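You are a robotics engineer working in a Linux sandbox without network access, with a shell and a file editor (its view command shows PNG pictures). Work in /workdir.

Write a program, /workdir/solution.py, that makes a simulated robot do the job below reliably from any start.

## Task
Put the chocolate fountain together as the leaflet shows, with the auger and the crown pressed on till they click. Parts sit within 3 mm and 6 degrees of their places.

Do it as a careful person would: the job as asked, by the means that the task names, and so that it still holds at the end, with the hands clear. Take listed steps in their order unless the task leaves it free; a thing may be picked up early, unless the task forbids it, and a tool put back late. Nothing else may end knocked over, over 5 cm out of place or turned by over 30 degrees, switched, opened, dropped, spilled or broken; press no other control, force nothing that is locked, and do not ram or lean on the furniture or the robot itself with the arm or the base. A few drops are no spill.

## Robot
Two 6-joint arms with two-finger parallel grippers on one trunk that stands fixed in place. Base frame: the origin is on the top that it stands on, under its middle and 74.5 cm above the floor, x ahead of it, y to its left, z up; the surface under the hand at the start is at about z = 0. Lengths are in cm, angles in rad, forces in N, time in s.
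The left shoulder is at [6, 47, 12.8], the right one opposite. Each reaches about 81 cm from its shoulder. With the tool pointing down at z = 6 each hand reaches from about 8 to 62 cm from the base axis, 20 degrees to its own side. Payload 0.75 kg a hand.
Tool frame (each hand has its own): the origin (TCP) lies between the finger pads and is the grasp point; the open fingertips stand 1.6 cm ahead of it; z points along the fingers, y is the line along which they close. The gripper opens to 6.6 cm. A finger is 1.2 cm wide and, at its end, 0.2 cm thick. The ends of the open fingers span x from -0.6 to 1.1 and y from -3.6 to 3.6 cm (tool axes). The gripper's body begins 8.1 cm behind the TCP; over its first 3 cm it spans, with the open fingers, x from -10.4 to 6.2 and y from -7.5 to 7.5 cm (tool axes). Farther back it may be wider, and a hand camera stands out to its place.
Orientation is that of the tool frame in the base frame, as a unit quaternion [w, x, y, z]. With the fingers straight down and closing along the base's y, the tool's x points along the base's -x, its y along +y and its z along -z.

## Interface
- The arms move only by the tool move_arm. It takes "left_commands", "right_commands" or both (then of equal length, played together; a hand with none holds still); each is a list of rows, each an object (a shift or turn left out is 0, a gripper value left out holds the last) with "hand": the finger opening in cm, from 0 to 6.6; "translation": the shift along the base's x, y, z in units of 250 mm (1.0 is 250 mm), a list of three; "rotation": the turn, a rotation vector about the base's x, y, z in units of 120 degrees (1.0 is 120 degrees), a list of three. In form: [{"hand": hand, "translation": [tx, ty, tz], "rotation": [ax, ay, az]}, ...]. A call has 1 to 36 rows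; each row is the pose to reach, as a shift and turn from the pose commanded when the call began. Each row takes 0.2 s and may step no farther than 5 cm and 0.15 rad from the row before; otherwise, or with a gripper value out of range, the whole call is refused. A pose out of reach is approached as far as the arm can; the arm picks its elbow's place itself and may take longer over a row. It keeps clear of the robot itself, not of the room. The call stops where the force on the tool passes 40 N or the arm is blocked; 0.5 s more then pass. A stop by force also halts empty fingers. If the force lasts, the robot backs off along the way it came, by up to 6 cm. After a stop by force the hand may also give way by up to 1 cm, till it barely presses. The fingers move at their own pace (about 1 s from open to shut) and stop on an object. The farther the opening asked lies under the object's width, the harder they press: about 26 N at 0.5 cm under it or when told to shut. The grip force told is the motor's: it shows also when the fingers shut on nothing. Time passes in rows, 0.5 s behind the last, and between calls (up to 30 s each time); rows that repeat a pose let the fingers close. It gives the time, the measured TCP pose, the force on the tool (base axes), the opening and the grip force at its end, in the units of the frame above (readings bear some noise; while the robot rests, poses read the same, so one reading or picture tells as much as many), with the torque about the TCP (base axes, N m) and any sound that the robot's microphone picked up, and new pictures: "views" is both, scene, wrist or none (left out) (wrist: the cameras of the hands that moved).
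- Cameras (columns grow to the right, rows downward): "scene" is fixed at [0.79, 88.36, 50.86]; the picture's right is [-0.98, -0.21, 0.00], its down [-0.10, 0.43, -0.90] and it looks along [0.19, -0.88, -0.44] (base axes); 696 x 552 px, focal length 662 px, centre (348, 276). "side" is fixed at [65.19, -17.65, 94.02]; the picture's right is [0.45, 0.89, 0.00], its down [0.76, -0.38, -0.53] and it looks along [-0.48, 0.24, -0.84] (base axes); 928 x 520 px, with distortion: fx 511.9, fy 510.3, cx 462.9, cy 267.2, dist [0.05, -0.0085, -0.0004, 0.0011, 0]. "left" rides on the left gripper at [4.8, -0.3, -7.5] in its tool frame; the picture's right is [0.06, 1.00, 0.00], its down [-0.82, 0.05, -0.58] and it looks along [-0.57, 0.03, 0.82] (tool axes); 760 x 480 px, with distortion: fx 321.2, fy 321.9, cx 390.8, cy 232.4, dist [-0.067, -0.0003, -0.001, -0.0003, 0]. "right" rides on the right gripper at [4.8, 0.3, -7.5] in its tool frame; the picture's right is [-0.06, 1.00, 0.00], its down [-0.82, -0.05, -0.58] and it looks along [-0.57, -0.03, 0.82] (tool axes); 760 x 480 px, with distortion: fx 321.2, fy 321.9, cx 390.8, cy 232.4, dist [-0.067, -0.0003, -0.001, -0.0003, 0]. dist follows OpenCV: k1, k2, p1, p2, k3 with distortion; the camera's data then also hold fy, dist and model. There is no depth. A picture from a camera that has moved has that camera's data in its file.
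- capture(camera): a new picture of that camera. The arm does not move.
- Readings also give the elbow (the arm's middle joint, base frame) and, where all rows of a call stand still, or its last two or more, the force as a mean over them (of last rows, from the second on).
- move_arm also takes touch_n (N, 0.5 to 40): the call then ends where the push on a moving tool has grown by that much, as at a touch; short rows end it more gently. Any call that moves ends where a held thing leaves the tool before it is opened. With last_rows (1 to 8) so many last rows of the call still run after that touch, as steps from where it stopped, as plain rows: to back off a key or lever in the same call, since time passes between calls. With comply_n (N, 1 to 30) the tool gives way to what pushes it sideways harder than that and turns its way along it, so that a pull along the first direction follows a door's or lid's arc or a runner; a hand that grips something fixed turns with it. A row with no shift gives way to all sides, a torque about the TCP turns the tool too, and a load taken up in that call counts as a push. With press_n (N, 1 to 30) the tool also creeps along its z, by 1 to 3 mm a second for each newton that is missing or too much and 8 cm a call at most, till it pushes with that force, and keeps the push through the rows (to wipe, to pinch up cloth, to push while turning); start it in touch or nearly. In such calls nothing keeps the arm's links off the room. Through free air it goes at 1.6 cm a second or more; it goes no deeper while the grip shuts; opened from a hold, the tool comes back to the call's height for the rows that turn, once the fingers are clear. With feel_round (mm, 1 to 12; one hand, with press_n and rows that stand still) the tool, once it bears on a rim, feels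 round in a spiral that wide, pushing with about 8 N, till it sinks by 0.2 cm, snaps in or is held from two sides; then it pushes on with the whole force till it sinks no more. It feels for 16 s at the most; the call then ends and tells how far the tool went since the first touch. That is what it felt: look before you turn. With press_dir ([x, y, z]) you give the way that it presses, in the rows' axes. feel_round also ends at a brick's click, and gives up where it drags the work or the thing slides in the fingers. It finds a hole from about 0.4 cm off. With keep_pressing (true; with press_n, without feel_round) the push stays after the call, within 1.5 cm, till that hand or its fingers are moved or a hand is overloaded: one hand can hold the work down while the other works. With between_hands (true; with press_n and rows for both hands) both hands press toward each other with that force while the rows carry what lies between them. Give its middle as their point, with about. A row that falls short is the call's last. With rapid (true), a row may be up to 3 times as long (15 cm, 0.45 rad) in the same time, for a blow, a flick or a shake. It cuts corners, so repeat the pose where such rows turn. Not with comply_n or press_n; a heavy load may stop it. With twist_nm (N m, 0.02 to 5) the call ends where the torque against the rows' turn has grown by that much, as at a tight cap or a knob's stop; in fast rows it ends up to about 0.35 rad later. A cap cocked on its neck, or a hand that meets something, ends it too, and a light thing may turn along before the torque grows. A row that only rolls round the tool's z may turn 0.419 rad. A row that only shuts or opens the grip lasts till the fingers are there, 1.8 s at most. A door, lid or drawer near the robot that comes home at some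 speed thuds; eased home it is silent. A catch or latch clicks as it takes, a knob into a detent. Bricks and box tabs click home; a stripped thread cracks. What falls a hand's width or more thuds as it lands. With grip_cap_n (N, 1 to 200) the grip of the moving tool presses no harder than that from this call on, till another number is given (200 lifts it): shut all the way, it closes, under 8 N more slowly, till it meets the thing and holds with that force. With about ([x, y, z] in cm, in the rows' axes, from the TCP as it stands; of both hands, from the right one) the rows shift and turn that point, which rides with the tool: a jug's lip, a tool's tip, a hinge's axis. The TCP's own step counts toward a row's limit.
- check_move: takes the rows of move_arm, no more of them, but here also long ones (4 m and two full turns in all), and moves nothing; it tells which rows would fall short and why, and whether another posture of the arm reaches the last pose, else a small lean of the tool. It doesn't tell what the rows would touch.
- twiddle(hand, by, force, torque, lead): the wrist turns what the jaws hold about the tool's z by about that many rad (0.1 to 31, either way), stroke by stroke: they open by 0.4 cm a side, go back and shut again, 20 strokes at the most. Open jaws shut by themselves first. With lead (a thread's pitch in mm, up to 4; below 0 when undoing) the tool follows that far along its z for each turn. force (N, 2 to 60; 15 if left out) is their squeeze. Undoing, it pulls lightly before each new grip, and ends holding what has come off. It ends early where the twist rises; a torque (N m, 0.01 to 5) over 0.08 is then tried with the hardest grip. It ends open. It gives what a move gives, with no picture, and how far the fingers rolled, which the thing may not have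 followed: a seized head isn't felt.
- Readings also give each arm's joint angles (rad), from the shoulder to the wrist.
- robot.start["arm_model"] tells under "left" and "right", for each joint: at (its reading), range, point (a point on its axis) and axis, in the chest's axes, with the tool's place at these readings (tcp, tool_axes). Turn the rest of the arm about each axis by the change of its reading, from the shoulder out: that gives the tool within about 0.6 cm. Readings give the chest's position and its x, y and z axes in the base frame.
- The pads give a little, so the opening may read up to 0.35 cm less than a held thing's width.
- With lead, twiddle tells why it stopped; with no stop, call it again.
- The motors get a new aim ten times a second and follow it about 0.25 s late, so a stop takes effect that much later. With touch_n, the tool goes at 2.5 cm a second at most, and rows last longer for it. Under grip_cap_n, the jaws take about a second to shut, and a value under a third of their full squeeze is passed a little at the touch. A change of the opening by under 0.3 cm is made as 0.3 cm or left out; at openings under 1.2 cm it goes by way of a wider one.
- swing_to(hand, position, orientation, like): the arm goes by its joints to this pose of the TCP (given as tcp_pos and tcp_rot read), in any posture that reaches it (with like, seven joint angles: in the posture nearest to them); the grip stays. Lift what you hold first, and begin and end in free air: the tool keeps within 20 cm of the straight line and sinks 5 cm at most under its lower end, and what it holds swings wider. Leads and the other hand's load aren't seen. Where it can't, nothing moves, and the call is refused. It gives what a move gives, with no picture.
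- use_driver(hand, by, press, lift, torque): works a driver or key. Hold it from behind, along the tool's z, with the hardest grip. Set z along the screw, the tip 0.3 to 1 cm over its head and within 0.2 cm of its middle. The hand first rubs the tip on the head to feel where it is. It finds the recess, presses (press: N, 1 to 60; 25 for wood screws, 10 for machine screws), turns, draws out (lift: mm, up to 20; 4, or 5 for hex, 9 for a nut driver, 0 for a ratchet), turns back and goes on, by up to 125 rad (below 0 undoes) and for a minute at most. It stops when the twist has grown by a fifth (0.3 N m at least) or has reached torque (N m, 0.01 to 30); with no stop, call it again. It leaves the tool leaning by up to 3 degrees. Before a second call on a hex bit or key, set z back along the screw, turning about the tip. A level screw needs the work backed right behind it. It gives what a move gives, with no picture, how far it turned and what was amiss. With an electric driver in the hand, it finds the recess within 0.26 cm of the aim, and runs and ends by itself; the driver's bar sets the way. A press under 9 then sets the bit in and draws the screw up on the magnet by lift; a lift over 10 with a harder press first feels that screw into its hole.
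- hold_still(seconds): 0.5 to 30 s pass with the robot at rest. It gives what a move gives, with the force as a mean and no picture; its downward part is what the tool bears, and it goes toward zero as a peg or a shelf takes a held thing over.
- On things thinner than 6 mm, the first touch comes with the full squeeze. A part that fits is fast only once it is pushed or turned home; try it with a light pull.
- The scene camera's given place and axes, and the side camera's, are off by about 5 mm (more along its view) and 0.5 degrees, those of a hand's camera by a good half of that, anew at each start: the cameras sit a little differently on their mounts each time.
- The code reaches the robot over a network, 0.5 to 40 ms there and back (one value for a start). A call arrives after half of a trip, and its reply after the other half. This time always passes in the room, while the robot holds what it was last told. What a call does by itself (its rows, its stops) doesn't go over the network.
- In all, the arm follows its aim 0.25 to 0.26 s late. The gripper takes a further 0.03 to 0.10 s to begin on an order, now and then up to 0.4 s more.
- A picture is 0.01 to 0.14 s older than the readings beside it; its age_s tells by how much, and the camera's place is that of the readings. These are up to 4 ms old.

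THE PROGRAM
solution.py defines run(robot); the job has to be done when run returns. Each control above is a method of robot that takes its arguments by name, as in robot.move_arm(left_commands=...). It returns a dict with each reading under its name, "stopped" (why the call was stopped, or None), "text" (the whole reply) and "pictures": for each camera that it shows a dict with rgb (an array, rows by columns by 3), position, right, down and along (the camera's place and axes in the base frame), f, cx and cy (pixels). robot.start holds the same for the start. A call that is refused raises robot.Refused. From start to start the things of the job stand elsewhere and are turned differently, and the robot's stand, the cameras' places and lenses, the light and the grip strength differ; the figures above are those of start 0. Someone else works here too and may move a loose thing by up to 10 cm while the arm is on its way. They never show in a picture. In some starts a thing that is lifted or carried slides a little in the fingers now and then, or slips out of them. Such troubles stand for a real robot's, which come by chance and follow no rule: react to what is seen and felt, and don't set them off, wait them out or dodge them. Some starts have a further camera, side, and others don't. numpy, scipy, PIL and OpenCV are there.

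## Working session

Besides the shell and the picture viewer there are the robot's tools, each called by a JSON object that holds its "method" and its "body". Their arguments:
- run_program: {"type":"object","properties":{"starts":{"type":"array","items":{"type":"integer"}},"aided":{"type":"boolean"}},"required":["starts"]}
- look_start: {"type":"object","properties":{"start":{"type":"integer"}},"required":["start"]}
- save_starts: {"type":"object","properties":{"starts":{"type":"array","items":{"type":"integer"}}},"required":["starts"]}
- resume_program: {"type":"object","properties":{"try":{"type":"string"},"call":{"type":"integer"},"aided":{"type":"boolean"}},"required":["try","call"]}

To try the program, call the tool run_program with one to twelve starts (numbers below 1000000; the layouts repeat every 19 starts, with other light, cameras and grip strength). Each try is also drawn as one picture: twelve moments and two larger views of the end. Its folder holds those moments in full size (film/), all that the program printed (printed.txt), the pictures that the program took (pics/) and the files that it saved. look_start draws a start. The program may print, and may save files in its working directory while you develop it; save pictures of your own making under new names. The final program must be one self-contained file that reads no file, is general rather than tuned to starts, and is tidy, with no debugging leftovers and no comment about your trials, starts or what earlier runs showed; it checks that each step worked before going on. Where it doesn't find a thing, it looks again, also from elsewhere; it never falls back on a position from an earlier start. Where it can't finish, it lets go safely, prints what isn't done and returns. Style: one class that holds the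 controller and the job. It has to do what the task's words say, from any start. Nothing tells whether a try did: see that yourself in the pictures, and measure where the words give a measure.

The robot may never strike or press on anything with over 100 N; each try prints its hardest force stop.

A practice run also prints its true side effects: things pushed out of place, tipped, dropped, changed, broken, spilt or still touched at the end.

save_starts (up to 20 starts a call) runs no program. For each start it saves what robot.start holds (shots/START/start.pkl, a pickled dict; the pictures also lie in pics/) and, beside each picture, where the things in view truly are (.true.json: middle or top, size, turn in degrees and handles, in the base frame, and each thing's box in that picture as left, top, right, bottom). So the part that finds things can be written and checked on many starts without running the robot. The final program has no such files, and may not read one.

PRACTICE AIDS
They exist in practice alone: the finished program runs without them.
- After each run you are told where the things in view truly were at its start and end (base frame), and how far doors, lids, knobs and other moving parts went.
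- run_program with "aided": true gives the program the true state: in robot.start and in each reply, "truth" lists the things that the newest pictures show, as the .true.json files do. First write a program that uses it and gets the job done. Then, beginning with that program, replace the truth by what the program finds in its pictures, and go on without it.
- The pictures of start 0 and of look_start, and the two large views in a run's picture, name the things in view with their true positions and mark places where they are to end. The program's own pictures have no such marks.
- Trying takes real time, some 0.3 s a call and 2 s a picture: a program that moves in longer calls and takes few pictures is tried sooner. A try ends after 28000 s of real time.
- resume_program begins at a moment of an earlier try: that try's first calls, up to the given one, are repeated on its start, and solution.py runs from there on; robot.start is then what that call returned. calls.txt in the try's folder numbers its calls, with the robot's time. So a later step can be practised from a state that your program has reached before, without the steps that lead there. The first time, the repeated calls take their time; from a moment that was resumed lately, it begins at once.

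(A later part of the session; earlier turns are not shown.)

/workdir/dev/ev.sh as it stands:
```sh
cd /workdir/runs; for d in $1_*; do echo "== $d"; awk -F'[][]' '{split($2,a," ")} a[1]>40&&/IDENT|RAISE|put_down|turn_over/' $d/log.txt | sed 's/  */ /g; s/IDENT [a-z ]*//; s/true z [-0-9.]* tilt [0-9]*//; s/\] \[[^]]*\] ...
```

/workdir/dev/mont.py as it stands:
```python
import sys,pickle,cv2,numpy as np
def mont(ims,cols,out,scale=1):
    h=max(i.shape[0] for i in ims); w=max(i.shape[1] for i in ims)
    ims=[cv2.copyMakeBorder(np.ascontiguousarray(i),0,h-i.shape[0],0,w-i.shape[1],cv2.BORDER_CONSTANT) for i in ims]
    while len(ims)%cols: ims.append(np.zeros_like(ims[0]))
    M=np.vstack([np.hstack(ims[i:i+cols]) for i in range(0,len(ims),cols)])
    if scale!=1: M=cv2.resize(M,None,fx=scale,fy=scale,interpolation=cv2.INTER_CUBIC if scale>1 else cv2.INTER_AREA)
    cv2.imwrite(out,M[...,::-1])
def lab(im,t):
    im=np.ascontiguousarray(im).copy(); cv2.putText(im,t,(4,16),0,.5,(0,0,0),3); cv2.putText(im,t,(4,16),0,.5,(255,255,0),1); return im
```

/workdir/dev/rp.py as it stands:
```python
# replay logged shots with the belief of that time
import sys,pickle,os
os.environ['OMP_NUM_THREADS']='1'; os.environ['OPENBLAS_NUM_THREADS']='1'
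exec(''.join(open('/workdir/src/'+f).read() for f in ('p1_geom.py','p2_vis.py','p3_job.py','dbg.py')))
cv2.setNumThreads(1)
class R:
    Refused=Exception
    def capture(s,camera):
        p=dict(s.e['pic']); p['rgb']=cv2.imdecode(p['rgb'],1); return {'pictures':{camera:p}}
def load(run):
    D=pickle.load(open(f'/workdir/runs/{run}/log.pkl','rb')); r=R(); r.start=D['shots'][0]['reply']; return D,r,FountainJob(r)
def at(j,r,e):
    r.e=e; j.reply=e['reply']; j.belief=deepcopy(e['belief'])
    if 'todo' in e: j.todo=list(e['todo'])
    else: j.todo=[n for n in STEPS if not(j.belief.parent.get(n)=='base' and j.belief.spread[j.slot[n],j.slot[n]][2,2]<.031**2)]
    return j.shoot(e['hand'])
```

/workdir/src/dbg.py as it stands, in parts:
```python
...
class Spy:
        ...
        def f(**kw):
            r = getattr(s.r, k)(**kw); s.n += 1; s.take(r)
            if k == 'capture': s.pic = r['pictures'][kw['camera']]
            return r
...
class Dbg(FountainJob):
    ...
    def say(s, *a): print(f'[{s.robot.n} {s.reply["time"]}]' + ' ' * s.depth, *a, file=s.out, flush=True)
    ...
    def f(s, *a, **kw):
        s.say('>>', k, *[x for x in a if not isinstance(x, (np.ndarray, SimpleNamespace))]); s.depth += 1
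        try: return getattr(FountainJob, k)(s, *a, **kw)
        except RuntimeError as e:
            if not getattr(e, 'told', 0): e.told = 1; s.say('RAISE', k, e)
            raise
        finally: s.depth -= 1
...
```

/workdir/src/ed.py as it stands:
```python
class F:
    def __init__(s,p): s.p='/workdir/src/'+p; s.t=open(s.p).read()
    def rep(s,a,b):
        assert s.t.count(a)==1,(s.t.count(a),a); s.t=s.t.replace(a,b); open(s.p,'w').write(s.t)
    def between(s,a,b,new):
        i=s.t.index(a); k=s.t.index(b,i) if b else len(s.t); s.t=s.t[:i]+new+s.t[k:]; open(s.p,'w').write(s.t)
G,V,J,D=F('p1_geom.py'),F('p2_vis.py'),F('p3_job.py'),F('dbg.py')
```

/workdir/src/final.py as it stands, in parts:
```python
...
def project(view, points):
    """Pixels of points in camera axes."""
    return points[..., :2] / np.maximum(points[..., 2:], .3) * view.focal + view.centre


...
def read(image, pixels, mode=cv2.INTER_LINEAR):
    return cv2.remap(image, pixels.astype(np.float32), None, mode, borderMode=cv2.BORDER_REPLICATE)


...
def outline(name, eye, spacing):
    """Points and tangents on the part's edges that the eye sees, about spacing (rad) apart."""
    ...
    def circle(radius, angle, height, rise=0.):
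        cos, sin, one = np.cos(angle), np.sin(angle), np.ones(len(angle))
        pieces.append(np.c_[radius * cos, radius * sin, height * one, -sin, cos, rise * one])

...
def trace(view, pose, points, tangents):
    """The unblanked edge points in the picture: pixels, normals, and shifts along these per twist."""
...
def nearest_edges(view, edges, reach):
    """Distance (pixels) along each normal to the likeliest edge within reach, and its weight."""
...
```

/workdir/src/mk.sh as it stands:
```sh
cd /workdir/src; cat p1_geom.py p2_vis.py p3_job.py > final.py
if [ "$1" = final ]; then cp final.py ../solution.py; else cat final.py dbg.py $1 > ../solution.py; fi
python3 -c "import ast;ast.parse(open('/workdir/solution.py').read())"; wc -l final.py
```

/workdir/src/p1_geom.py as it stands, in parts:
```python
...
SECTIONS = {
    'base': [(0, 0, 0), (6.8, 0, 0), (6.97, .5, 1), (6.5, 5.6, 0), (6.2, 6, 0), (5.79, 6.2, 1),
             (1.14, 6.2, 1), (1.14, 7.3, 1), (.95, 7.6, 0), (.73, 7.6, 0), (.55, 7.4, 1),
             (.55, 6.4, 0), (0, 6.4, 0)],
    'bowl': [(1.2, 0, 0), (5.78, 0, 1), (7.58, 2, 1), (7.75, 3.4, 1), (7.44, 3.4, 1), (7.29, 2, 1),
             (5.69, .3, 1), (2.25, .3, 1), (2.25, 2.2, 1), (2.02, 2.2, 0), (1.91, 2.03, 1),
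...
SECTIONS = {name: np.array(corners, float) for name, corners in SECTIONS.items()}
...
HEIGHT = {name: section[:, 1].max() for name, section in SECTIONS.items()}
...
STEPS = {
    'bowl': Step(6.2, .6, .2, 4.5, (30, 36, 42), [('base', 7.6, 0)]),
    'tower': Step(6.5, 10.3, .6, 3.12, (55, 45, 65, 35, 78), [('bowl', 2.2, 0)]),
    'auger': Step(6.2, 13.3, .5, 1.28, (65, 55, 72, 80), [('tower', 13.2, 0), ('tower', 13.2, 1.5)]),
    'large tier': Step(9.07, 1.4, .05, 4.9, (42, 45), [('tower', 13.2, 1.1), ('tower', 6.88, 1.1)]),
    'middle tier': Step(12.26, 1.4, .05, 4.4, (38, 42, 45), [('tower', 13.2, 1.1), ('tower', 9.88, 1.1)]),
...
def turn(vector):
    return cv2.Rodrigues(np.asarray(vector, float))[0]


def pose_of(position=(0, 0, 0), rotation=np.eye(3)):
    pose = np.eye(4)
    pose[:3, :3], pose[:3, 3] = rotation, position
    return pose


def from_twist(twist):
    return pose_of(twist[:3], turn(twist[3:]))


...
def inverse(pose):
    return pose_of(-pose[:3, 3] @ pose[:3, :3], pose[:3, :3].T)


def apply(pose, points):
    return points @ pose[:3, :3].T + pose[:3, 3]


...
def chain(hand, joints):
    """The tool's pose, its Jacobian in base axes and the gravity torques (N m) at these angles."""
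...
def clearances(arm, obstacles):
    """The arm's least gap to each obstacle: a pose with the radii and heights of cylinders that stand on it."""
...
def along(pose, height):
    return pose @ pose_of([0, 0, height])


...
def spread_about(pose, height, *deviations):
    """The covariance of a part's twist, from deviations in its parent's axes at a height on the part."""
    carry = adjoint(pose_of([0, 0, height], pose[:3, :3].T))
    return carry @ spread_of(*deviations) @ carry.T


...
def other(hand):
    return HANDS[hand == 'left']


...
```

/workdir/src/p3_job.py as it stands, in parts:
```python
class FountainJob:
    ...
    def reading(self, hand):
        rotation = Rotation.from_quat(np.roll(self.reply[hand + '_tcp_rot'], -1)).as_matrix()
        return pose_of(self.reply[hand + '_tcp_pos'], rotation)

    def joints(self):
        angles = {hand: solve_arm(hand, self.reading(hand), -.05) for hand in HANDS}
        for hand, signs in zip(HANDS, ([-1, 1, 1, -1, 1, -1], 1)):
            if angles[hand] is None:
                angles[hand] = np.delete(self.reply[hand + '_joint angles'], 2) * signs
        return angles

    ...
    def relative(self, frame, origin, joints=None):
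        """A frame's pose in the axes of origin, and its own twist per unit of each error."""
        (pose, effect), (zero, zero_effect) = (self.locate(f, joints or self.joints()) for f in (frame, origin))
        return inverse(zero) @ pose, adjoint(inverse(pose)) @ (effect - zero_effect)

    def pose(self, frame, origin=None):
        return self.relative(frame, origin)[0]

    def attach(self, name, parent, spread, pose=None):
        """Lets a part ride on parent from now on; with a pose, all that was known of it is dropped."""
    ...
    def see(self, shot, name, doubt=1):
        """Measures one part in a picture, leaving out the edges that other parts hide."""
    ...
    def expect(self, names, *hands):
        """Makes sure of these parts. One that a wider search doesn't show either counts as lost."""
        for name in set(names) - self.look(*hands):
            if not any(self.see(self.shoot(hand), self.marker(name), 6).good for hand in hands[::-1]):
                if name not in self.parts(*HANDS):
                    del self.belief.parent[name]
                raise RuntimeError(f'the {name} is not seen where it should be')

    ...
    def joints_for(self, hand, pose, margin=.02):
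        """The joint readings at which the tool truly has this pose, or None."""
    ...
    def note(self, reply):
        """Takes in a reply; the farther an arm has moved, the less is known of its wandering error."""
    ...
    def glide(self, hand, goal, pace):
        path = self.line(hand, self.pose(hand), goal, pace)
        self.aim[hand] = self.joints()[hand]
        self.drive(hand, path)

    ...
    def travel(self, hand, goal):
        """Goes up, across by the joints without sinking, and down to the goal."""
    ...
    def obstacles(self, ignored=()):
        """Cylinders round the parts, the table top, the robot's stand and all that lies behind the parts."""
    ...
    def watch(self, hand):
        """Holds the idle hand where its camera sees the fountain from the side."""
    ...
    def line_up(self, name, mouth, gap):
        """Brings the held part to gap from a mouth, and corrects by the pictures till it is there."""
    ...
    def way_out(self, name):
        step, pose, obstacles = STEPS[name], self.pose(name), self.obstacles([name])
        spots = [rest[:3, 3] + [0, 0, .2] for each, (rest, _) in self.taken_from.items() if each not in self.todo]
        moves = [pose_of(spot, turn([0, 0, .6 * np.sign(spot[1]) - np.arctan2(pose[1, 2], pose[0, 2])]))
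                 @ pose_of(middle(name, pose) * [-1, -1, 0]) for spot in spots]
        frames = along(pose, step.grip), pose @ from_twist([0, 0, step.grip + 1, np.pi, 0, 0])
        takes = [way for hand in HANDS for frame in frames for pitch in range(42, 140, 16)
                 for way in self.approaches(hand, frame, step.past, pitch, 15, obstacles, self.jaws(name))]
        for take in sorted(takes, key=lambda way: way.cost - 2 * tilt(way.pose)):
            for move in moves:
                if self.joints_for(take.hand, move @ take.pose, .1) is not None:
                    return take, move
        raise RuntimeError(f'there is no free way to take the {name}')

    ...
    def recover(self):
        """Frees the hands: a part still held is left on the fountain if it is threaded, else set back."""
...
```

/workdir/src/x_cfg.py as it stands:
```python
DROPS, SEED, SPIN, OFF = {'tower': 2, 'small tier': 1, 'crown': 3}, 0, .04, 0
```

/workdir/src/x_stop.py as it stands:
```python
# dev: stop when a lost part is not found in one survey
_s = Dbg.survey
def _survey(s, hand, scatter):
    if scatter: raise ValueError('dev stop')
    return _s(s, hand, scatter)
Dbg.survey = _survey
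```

```bash
cd /workdir/src && python3 - <<'E'
from ed import *
J.rep("rest[:3, 3] for each","rest[:3, 3] + [0, 0, .2] for each")
E
cat > x_drop.py <<'E'
# dev: let go of parts on purpose, several times, and stop once they are fitted
_c = Dbg.carry
COUNT = {}
def _carry(s, name, put):
    hand = put.hand; k = COUNT[name] = COUNT.get(name, 0) + 1
    if name not in DROPS: return _c(s, name, put)
    if k == 1: s.home = hand, s.taken_from[name][0]; s.rng = np.random.default_rng(SEED + s.robot.n + int(abs(s.robot.start['left_tcp_pos'][0] * 100 + s.robot.start['right_tcp_pos'][1] * 1000)))
    else: _c(s, name, put)
    if k <= DROPS[name]:
        if k > 1:
            s.watch(other(hand)); s.expect([name, 'base'], other(hand), hand); s.line_up(name, STEPS[name].mouths[0], np.array([0, 0, 1.])); print('recovered', name, k - 1)
            if hand != s.home[0]: return
        h = s.rng.uniform(5, 13); P = s.pose(name); P[:3, 3] = s.home[1][:3, 3] + [*(s.rng.normal(size=2) * OFF * (k > 1)), h]; goal = P @ inverse(s.belief.local[name])
        if s.joints_for(hand, goal) is None or clearances(chain(hand, s.joints_for(hand, goal)), s.obstacles()).min() < .5: return
        s.travel(hand, goal) if k > 1 else s.glide(hand, goal, 2)
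        s.say('DROP', h); v = s.rng.normal(size=3) * SPIN / 2.1
        s.note(s.robot.move_arm(**{hand + '_commands': [{'hand': STEPS[name].width + .5, 'rotation': (v * k).tolist()} for k in (1, 1, 1, 1, 0)]}))
        if s.reply['stopped']: s.command[hand], s.aim[hand] = s.reading(hand), s.joints()[hand]
        del s.belief.parent[name]; s.recover(); raise Again()
class Again(Exception): pass
Dbg.carry = _carry
_f = Dbg.fit_part
def _fit(s, name):
    if not set(DROPS) & set(s.todo): raise ValueError('dev done')
    while True:
        try: return _f(s, name)
        except Again: pass
Dbg.fit_part = _fit
E
echo "DROPS, SEED, SPIN, OFF = {'tower': 2, 'small tier': 1, 'crown': 3}, 0, .04, 0" > x_cfg.py; sh mk.sh "x_stop.py x_drop.py x_cfg.py"
```

```text
1134 final.py
```

{"method": "run_program", "body": {"starts": [0,5,7,9,11,14], "aided": true}}

```text
start 0: the program ran to its end; ended at 430 s after 179 calls; force stops 0; side effects: none; picture: runs/023_start0/film.png
truly, at the start (base frame, cm): chocolate fountain base middle [33.7, 2.5, 3.8], turned -9.0 degrees; fountain bowl middle [32.4, 31.4, 2.1], turned -13.0 degrees; fountain tower middle [13.1, 28.5, 6.6], turned 48.0 degrees; large tier middle [38.4, -15.9, 1.7], turned -92.0 degrees; middle tier middle [25.3, -25.5, 1.7], turned -92.0 degrees; small tier middle [25.0, -14.0, 1.7], turned -92.0 degrees; auger middle [23.5, 19.5, 8.0], turned -90.0 degrees; fountain crown middle [39.5, -27.8, 1.8], turned 17.0 degrees; parts tray middle [32.3, -20.2, 0.8], turned -92.0 degrees; parts tray middle [32.0, 26.5, 0.8], turned -90.0 degrees; leaflet middle [57.5, 3.0, 13.3], turned -90.0 degrees
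truly, at the end (base frame, cm): chocolate fountain base middle [33.7, 2.5, 3.8], turned -9.0 degrees; fountain bowl middle [33.6, 2.4, 7.9], turned -28.0 degrees; fountain tower middle [15.2, 18.3, 2.1], turned 12.0 degrees; large tier middle [38.4, -15.9, 1.7], turned -92.0 degrees; middle tier middle [25.3, -25.5, 1.7], turned -92.0 degrees; small tier middle [25.0, -14.0, 1.7], turned -92.0 degrees; auger middle [23.5, 19.5, 8.0], turned -90.0 degrees; fountain crown middle [39.5, -27.8, 1.8], turned 17.0 degrees; parts tray middle [32.0, 26.5, 0.8], turned -90.0 degrees; parts tray middle [32.3, -20.2, 0.8], turned -92.0 degrees; leaflet middle [57.5, 3.0, 13.3], turned -90.0 degrees
recovered tower 1
ValueError: dev stop
calls 179 pics 65 time 429.8 cpu 208

start 5: the program ran to its end; ended at 1789 s after 816 calls; force stops 0; side effects: none; picture: runs/023_start5/film.png
truly, at the start (base frame, cm): chocolate fountain base middle [33.8, 4.5, 3.8], turned 86.0 degrees; fountain bowl middle [36.0, 28.5, 2.1], turned -90.0 degrees; fountain tower middle [12.4, 30.0, 6.6], turned 60.0 degrees; large tier middle [37.5, -13.4, 1.7], turned -88.0 degrees; middle tier middle [25.1, -24.0, 1.7], turned -88.0 degrees; small tier middle [23.9, -12.5, 1.7], turned -88.0 degrees; auger middle [23.5, 19.5, 8.0], turned -90.0 degrees; fountain crown middle [34.4, -27.4, 1.8], turned -1.0 degrees; parts tray middle [31.7, -18.2, 0.8], turned -88.0 degrees; leaflet middle [57.5, 3.0, 13.3], turned -90.0 degrees; parts tray middle [32.0, 26.5, 0.8], turned -90.0 degrees
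truly, at the end (base frame, cm): chocolate fountain base middle [33.8, 4.5, 3.8], turned 86.0 degrees; fountain bowl middle [33.8, 4.5, 7.9], turned -108.0 degrees; fountain tower middle [33.8, 4.5, 13.1], turned 9.0 degrees; large tier middle [33.8, 4.6, 10.3], turned -56.0 degrees; middle tier middle [33.8, 4.6, 13.5], turned -64.0 degrees; small tier middle [33.8, 4.6, 16.5], turned -72.0 degrees; auger middle [33.8, 4.5, 13.8], turned -94.0 degrees; fountain crown middle [36.5, -28.1, 2.4], turned 106.0 degrees; parts tray middle [32.0, 26.5, 0.8], turned -90.0 degrees; parts tray middle [32.0, -18.2, 0.8], turned -87.0 degrees
recovered tower 1
recovered crown 1
recovered crown 2
Setback: the crown is not seen where it should be
Setback: the crown is not seen where it should be
Setback: the crown is not seen where it should be
Setback: the crown is not seen where it should be
Setback: the crown is not seen where it should be
Not done: crown
calls 816 pics 311 time 1789.4 cpu 268

start 7: the program ran to its end; ended at 457 s after 199 calls; force stops 0; side effects: none; picture: runs/023_start7/film.png
truly, at the start (base frame, cm): chocolate fountain base middle [33.2, -2.3, 3.8], turned 76.0 degrees; fountain bowl middle [36.0, 23.5, 2.1], turned -90.0 degrees; fountain tower middle [7.7, 24.2, 6.6], turned 85.0 degrees; large tier middle [36.9, -20.9, 1.7], turned -87.0 degrees; middle tier middle [24.6, -31.5, 1.7], turned -87.0 degrees; small tier middle [23.4, -20.0, 1.7], turned -87.0 degrees; auger middle [23.5, 14.5, 8.0], turned -90.0 degrees; fountain crown middle [37.9, -32.4, 1.8], turned -87.0 degrees; parts tray middle [32.0, 21.5, 0.8], turned -90.0 degrees; parts tray middle [31.1, -25.7, 0.8], turned -87.0 degrees; leaflet middle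 [60.9, -10.0, 13.3], turned -85.0 degrees
truly, at the end (base frame, cm): chocolate fountain base middle [33.2, -2.3, 3.8], turned 76.0 degrees; fountain bowl middle [33.2, -2.4, 7.9], turned -98.0 degrees; fountain tower middle [13.4, 14.8, 2.6], turned -122.0 degrees; large tier middle [36.9, -20.9, 1.7], turned -87.0 degrees; middle tier middle [24.6, -31.5, 1.7], turned -87.0 degrees; small tier middle [23.4, -20.0, 1.7], turned -87.0 degrees; auger middle [23.5, 14.5, 8.0], turned -90.0 degrees; fountain crown middle [37.9, -32.4, 1.8], turned -87.0 degrees; parts tray middle [31.1, -25.7, 0.8], turned -87.0 degrees; parts tray middle [32.0, 21.5, 0.8], turned -90.0 degrees; leaflet middle [60.9, -10.0, 13.3], turned -85.0 degrees
Setback: the left arm was stopped: stopped in row 6 (left hand): the held thing left the tool; the commanded pose is now the measured one
recovered tower 1
ValueError: dev stop
calls 199 pics 73 time 456.5 cpu 205

start 9: the program ran to its end; ended at 278 s after 116 calls; force stops 0; side effects: none; picture: runs/023_start9/film.png
truly, at the start (base frame, cm): chocolate fountain base middle [32.4, 8.6, 3.8], turned 18.0 degrees; fountain bowl middle [35.8, 36.3, 2.1], turned 108.0 degrees; fountain tower middle [21.6, 41.2, 7.0], turned -78.0 degrees; large tier middle [38.0, -11.0, 1.7], turned -90.0 degrees; middle tier middle [25.2, -21.0, 1.7], turned -90.0 degrees; small tier middle [22.6, -9.4, 1.7], turned 22.0 degrees; auger middle [23.5, 24.5, 8.0], turned -90.0 degrees; fountain crown middle [40.6, -24.0, 1.8], turned 87.0 degrees; parts tray middle [32.0, 31.5, 0.8], turned -90.0 degrees; parts tray middle [32.0, -15.5, 0.8], turned -90.0 degrees
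truly, at the end (base frame, cm): chocolate fountain base middle [32.4, 8.6, 3.8], turned 18.0 degrees; fountain bowl middle [32.4, 8.5, 7.9], turned 77.0 degrees; fountain tower middle [20.7, 31.5, 2.5], turned 4.0 degrees; large tier middle [38.0, -11.0, 1.7], turned -90.0 degrees; middle tier middle [25.2, -21.0, 1.7], turned -90.0 degrees; small tier middle [22.6, -9.4, 1.7], turned 22.0 degrees; auger middle [23.5, 24.4, 8.0], turned -90.0 degrees; fountain crown middle [40.6, -24.0, 1.8], turned 87.0 degrees; parts tray middle [32.0, 31.4, 0.8], turned -90.0 degrees; parts tray middle [32.0, -15.5, 0.8], turned -90.0 degrees; leaflet middle [57.3, 8.2, 13.3], turned -90.0 degrees
ValueError: dev stop
calls 116 pics 43 time 278.4 cpu 182

start 11: the program ran to its end; ended at 1218 s after 562 calls; force stops 0; side effects: none; picture: runs/023_start11/film.png
truly, at the start (base frame, cm): chocolate fountain base middle [26.8, 4.4, 3.8], turned -102.0 degrees; fountain bowl middle [36.0, 28.5, 2.1], turned -90.0 degrees; fountain tower middle [10.2, 25.7, 6.6], turned -151.0 degrees; large tier middle [35.7, -14.3, 1.7], turned -79.0 degrees; middle tier middle [25.1, -26.6, 1.7], turned -79.0 degrees; small tier middle [22.4, -14.0, 1.7], turned -34.0 degrees; auger middle [23.5, 19.5, 8.0], turned -90.0 degrees; fountain crown middle [38.4, -28.2, 1.8], turned -169.0 degrees; parts tray middle [32.0, 26.5, 0.8], turned -90.0 degrees; parts tray middle [30.7, -19.9, 0.8], turned -79.0 degrees; leaflet middle [57.5, 3.0, 13.3], turned -90.0 degrees
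truly, at the end (base frame, cm): chocolate fountain base middle [26.8, 4.4, 3.8], turned -102.0 degrees; fountain bowl middle [26.8, 4.4, 7.9], turned -130.0 degrees; fountain tower middle [26.8, 4.4, 13.1], turned -71.0 degrees; large tier middle [26.8, 4.4, 10.3], turned -48.0 degrees; middle tier middle [26.7, 4.4, 13.5], turned -71.0 degrees; small tier middle [26.8, 4.4, 16.5], turned -50.0 degrees; auger middle [26.8, 4.4, 13.8], turned -93.0 degrees; fountain crown middle [37.3, -23.2, 1.8], turned -164.0 degrees; parts tray middle [32.0, 26.5, 0.8], turned -90.0 degrees; parts tray middle [30.7, -19.9, 0.8], turned -79.0 degrees; leaflet middle [57.5, 3.0, 13.3], turned -90.0 degrees
recovered tower 1
Setback: the crown is not seen where it should be
ValueError: dev stop
calls 562 pics 216 time 1218.2 cpu 388

start 14: the program ran to its end; ended at 579 s after 235 calls; force stops 0; side effects: none; picture: runs/023_start14/film.png
truly, at the start (base frame, cm): chocolate fountain base middle [31.1, 3.1, 3.8], turned -143.0 degrees; fountain bowl middle [34.8, 29.1, 2.1], turned -92.0 degrees; fountain tower middle [19.9, 37.1, 7.0], turned 113.0 degrees; large tier middle [38.2, -16.2, 1.7], turned -89.0 degrees; middle tier middle [25.6, -26.5, 1.7], turned -89.0 degrees; small tier middle [24.6, -15.0, 1.7], turned -89.0 degrees; auger middle [22.0, 20.5, 8.0], turned -92.0 degrees; fountain crown middle [41.6, -28.8, 1.8], turned -110.0 degrees; parts tray middle [30.7, 27.2, 0.8], turned -92.0 degrees; parts tray middle [32.3, -20.9, 0.8], turned -89.0 degrees; leaflet middle [57.5, 1.7, 13.3], turned -90.0 degrees
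truly, at the end (base frame, cm): chocolate fountain base middle [31.1, 3.1, 3.8], turned -143.0 degrees; fountain bowl middle [31.0, 3.1, 7.9], turned -122.0 degrees; fountain tower middle [12.7, 35.6, 2.5], turned 99.0 degrees; large tier middle [38.2, -16.2, 1.7], turned -89.0 degrees; middle tier middle [25.6, -26.5, 1.7], turned -89.0 degrees; small tier middle [24.6, -15.0, 1.7], turned -89.0 degrees; auger middle [22.0, 20.5, 8.0], turned -92.0 degrees; fountain crown middle [41.6, -28.8, 1.8], turned -110.0 degrees; parts tray middle [30.7, 27.2, 0.8], turned -92.0 degrees; parts tray middle [32.3, -20.9, 0.8], turned -89.0 degrees; leaflet middle [57.5, 1.7, 13.3], turned -90.0 degrees
Setback: the left arm was stopped: stopped in row 6 (left hand): the held thing left the tool; the commanded pose is now the measured one
recovered tower 1
ValueError: dev stop
calls 235 pics 83 time 578.9 cpu 219
```

```bash
cd /workdir/dev && sh ev.sh 023 | grep -v "RAISE pick the crown"; python3 - <<'E'
import pickle,cv2,numpy as np
from core import *
ims=[]
for s,ks in ((0,(1,3)),(7,(1,3)),(9,(1,3)),(14,(1,3)),(5,(7,8)),(11,(7,8))):
    D=pickle.load(open(f'../runs/023_start{s}/log.pkl','rb'))
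    E=D['shots'][-14:] if s!=5 else D['shots'][-16:]
    for k in ks:
        p=cv2.imdecode(E[k]['pic']['rgb'],1)
        ims.append(lab(cv2.resize(p,None,fx=.62,fy=.62,interpolation=cv2.INTER_AREA),f'{s} {E[k]["n"]}'))
mont(ims,4,'../v/a.png')
E
```

```text
== 023_start0
118 tilt [ 0.1 -0. ] ERR [-0.43 -0.36 0.11]  [0.23, 0.229, 0.229] ([12.9, 28.6, 6.6], 0) 9.2s
179 MISSING [0.096, 0.064, 0.064] ([15.2, 18.3, 2.1], 95) 82.0s
== 023_start11
120 tilt [-0. 0.] ERR [ 0.47 -0.05 0.12]  [0.214, 0.214, 0.214] ([10.2, 25.8, 6.6], 0) 8.1s
183 tilt [-17.7 -54.2] ERR [0.4 0.14 0.12]  [0.127, 0.123, 0.12] ([6.1, 14.5, 2.1], 95) 82.2s
195 >> put_down tower
433 tilt [ 0.1 -0.1] ERR [ 0.16 -0.05 -0.08]  [0.267, 0.266, 0.266] ([21.8, -13.5, 1.7], 0) 6.9s
519 tilt [-53.3 -10.8] ERR [-16.93 -4.81 0.19]  [0.132, 0.132, 0.131] ([37.3, -23.2, 1.8], 180) 51.6s
562 MISSING [0.12, 0.118, 0.114] ([37.3, -23.2, 1.8], 180) 47.2s
== 023_start14
51 RAISE carry the left arm was stopped: stopped in row 6 (left hand): the held thing left the tool; the commanded pose is now the measured 
88 tilt [-0. 0.] ERR [-0.11 0.33 -0.13]  [0.38, 0.38, 0.38] ([34.9, 29.3, 2.1], 0) 11.1s
171 tilt [-0. 0.1] ERR [-0.12 0.1 -0.2 ]  [0.221, 0.215, 0.213] ([20.0, 37.3, 7.0], 0) 6.6s
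235 MISSING [0.031, 0.018, 0.01] ([12.7, 35.6, 2.5], 99) 73.9s
== 023_start5
120 tilt [0.1 0.1] ERR [ 0.97 0.24 -0.01]  [0.22, 0.219, 0.218] ([12.2, 29.7, 6.6], 0) 8.0s
182 tilt [-0. 0.1] ERR [ 0.88 0.15 -0.05]  [0.218, 0.216, 0.213] ([12.2, 30.1, 6.6], 0) 7.4s
406 tilt [ 0. -0.1] ERR [ 0.57 0.12 -0.04]  [0.24, 0.239, 0.239] ([23.9, -12.6, 1.7], 0) 7.7s
489 tilt [-0. 0.] ERR [0.55 0.06 0.02]  [0.308, 0.308, 0.307] ([31.7, -27.1, 1.8], 0) 6.4s
556 tilt [-0. 0.] ERR [ 0.48 -0.01 0. ]  [0.302, 0.302, 0.302] ([33.1, -26.2, 1.8], 0) 6.2s
619 tilt [-0. 0.] ERR [ 0.44 0.35 -0.46]  [0.19, 0.169, 0.163] ([36.6, -28.1, 2.4], 22) 5.5s
663 tilt [-0. 0.] ERR [ 0.42 0.34 -0.41]  [0.196, 0.166, 0.164] ([36.6, -28.1, 2.4], 22) 5.6s
707 tilt [-0. 0.] ERR [ 0.43 0.29 -0.39]  [0.214, 0.201, 0.175] ([36.6, -28.1, 2.4], 22) 5.3s
751 tilt [-0. 0.1] ERR [ 0.43 0.37 -0.41]  [0.188, 0.188, 0.161] ([36.6, -28.1, 2.4], 22) 5.3s
795 tilt [0. 0.] ERR [ 0.43 -0.13 -0.32]  [0.173, 0.166, 0.165] ([36.6, -28.1, 2.4], 22) 5.3s
== 023_start7
86 RAISE fit_part the left arm was stopped: stopped in row 6 (left hand): the held thing left the tool; the commanded pose is now the measur
122 tilt [-0. -0.] ERR [-0.38 0.03 0.04]  [0.21, 0.21, 0.209] ([7.5, 24.2, 6.6], 0) 8.1s
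199 MISSING [0.07, 0.065, 0.059] ([13.4, 14.8, 2.6], 86) 77.4s
== 023_start9
116 MISSING [0.08, 0.056, 0.046] ([20.7, 31.5, 2.5], 94) 78.5s
```

View /workdir/v/a.png

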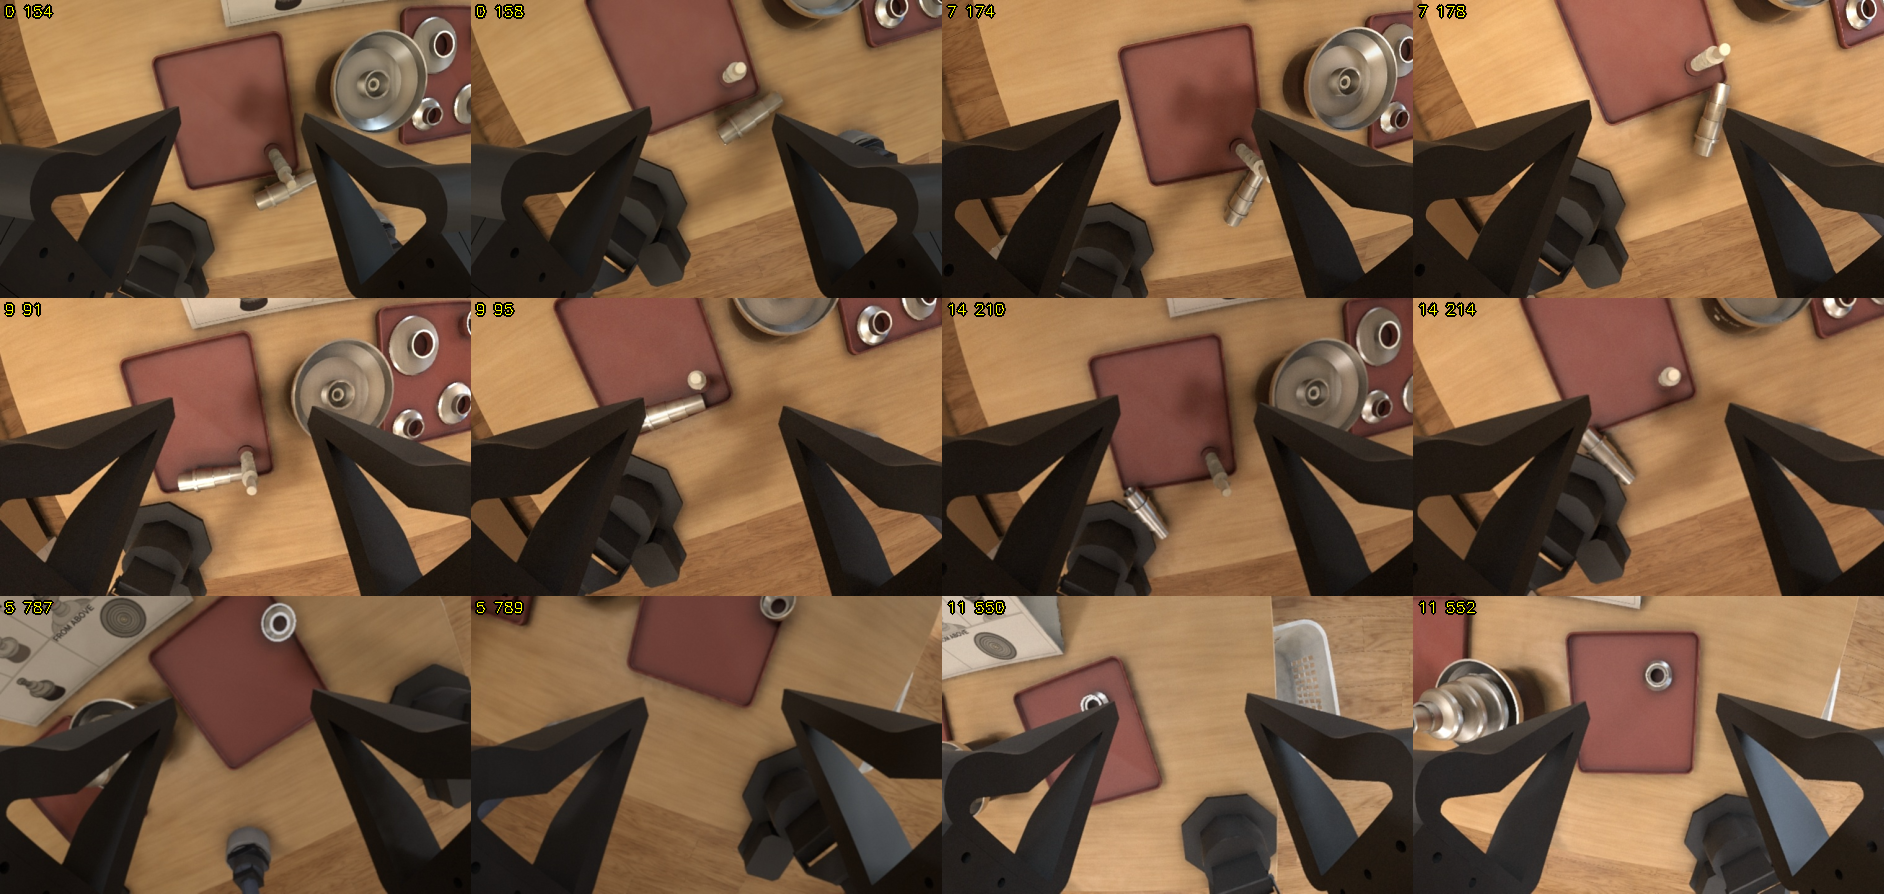

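```bash
cd /workdir/dev && cat > ov.py <<'E'
from rp import *
from core import mont,lab
ims=[]; name='tower'; H=HEIGHT[name]
for run in ('023_start0','023_start7','023_start9','023_start14'):
    D,r,j=load(run); E=D['shots'][-14:]; shots=[at(j,r,e) for e in E]; tr=E[-1]['truth'][name]; before=j.belief; best=(0,)
    def P(h): return along(pose_of(np.array(tr['centre']),turn([0,0,h])@turn([0,np.radians(tr['tilt']),0])),-H/2)
    for h in np.arange(0,6.28,.15):
        pose=P(h); j.belief=deepcopy(before); j.attach(name,None,spread_about(pose,H/2,.3,.3,.1,.02,.02,.05),pose)
        F=[j.see(s,name,0) for s in shots[:7]]; m=sum(f.quality*f.share for f in F)
        if m>best[0]: best=m,j.belief,F,h
    j.belief=best[1]; print(run,round(np.degrees(best[3])),[(round(float(f.quality),2),round(float(f.share),1)) for f in best[2] if f.count])
    for k in np.argsort([-f.share*f.count for f in best[2]])[:3]:
        s=shots[k]; T=j.relative(name,s.camera,s.joints)[0]
        if not best[2][k].good: T=T@from_twist(best[2][k].twist)
        e=trace(s.view,T,*outline(name,inverse(T)[:3,3],.0125))
        a,d=e.normals.T; val=(read(s.view.field,e.pixels[None])[0]*np.c_[a*a-d*d,2*a*d]).sum(1); o,st=nearest_edges(s.view,e,2); hel=np.isin(e.points[:,2],SECTIONS[name][:,1])
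        print('  rings %d %.2f %.2f rest %d %.2f %.2f'%(hel.sum(),val[hel].mean(),(st*(abs(o)<.8))[hel].mean()*.6,(~hel).sum(),val[~hel].mean(),(st*(abs(o)<.8))[~hel].mean()*.6))
        p0,p1=project(s.view,apply(T,np.array([[0,0,0],[0,0,H]]))); u=(p1-p0); L=np.linalg.norm(u); u/=L; sc=460/L; M=sc*np.array([u,[-u[1],u[0]]]); M=np.c_[M,np.array([60,120])-M@p0]
        im=cv2.warpAffine((s.view.image-25).clip(0,255).astype(np.uint8),M,(580,240),flags=cv2.INTER_CUBIC)
        for q,v in zip(e.pixels,val): cv2.circle(im,tuple((M@np.r_[q,1]).astype(int).tolist()),2,(0,255,0) if v>.15 else (0,0,255),-1)
        ims.append(im)
mont(ims,3,'../v/a.png')
E
python3 ov.py
```

```text
023_start0 284 [(0.18, 0.6), (0.1, 0.9), (0.05, 0.9), (0.16, 1.0), (0.08, 1.0), (0.08, 1.0), (0.07, 1.0)]
  rings 145 0.02 0.26 rest 46 0.26 0.30
  rings 116 0.01 0.21 rest 46 0.22 0.24
  rings 109 0.09 0.30 rest 50 0.32 0.31
023_start7 318 [(0.07, 0.4), (0.14, 1.0), (0.16, 1.0), (0.12, 0.9), (0.14, 1.0), (0.18, 1.0), (0.26, 0.8)]
  rings 153 -0.06 0.12 rest 46 0.25 0.12
  rings 147 -0.12 0.07 rest 46 0.14 0.08
  rings 138 -0.01 0.09 rest 40 0.13 0.09
023_start9 266 [(0.13, 1.0), (0.03, 1.0), (0.12, 0.6), (0.07, 0.8), (0.14, 0.4), (0.17, 0.7), (0.13, 1.0)]
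  rings 146 0.08 0.17 rest 46 0.22 0.13
  rings 118 -0.15 0.10 rest 48 0.21 0.08
  rings 107 0.00 0.17 rest 40 0.27 0.11
023_start14 189 [(0.17, 1.0), (0.15, 1.0), (0.16, 0.4), (0.14, 0.8), (0.19, 0.4), (0.12, 0.6)]
  rings 100 0.05 0.10 rest 28 0.19 0.10
  rings 97 0.03 0.13 rest 32 0.25 0.16
  rings 95 -0.06 0.09 rest 41 0.21 0.12
```

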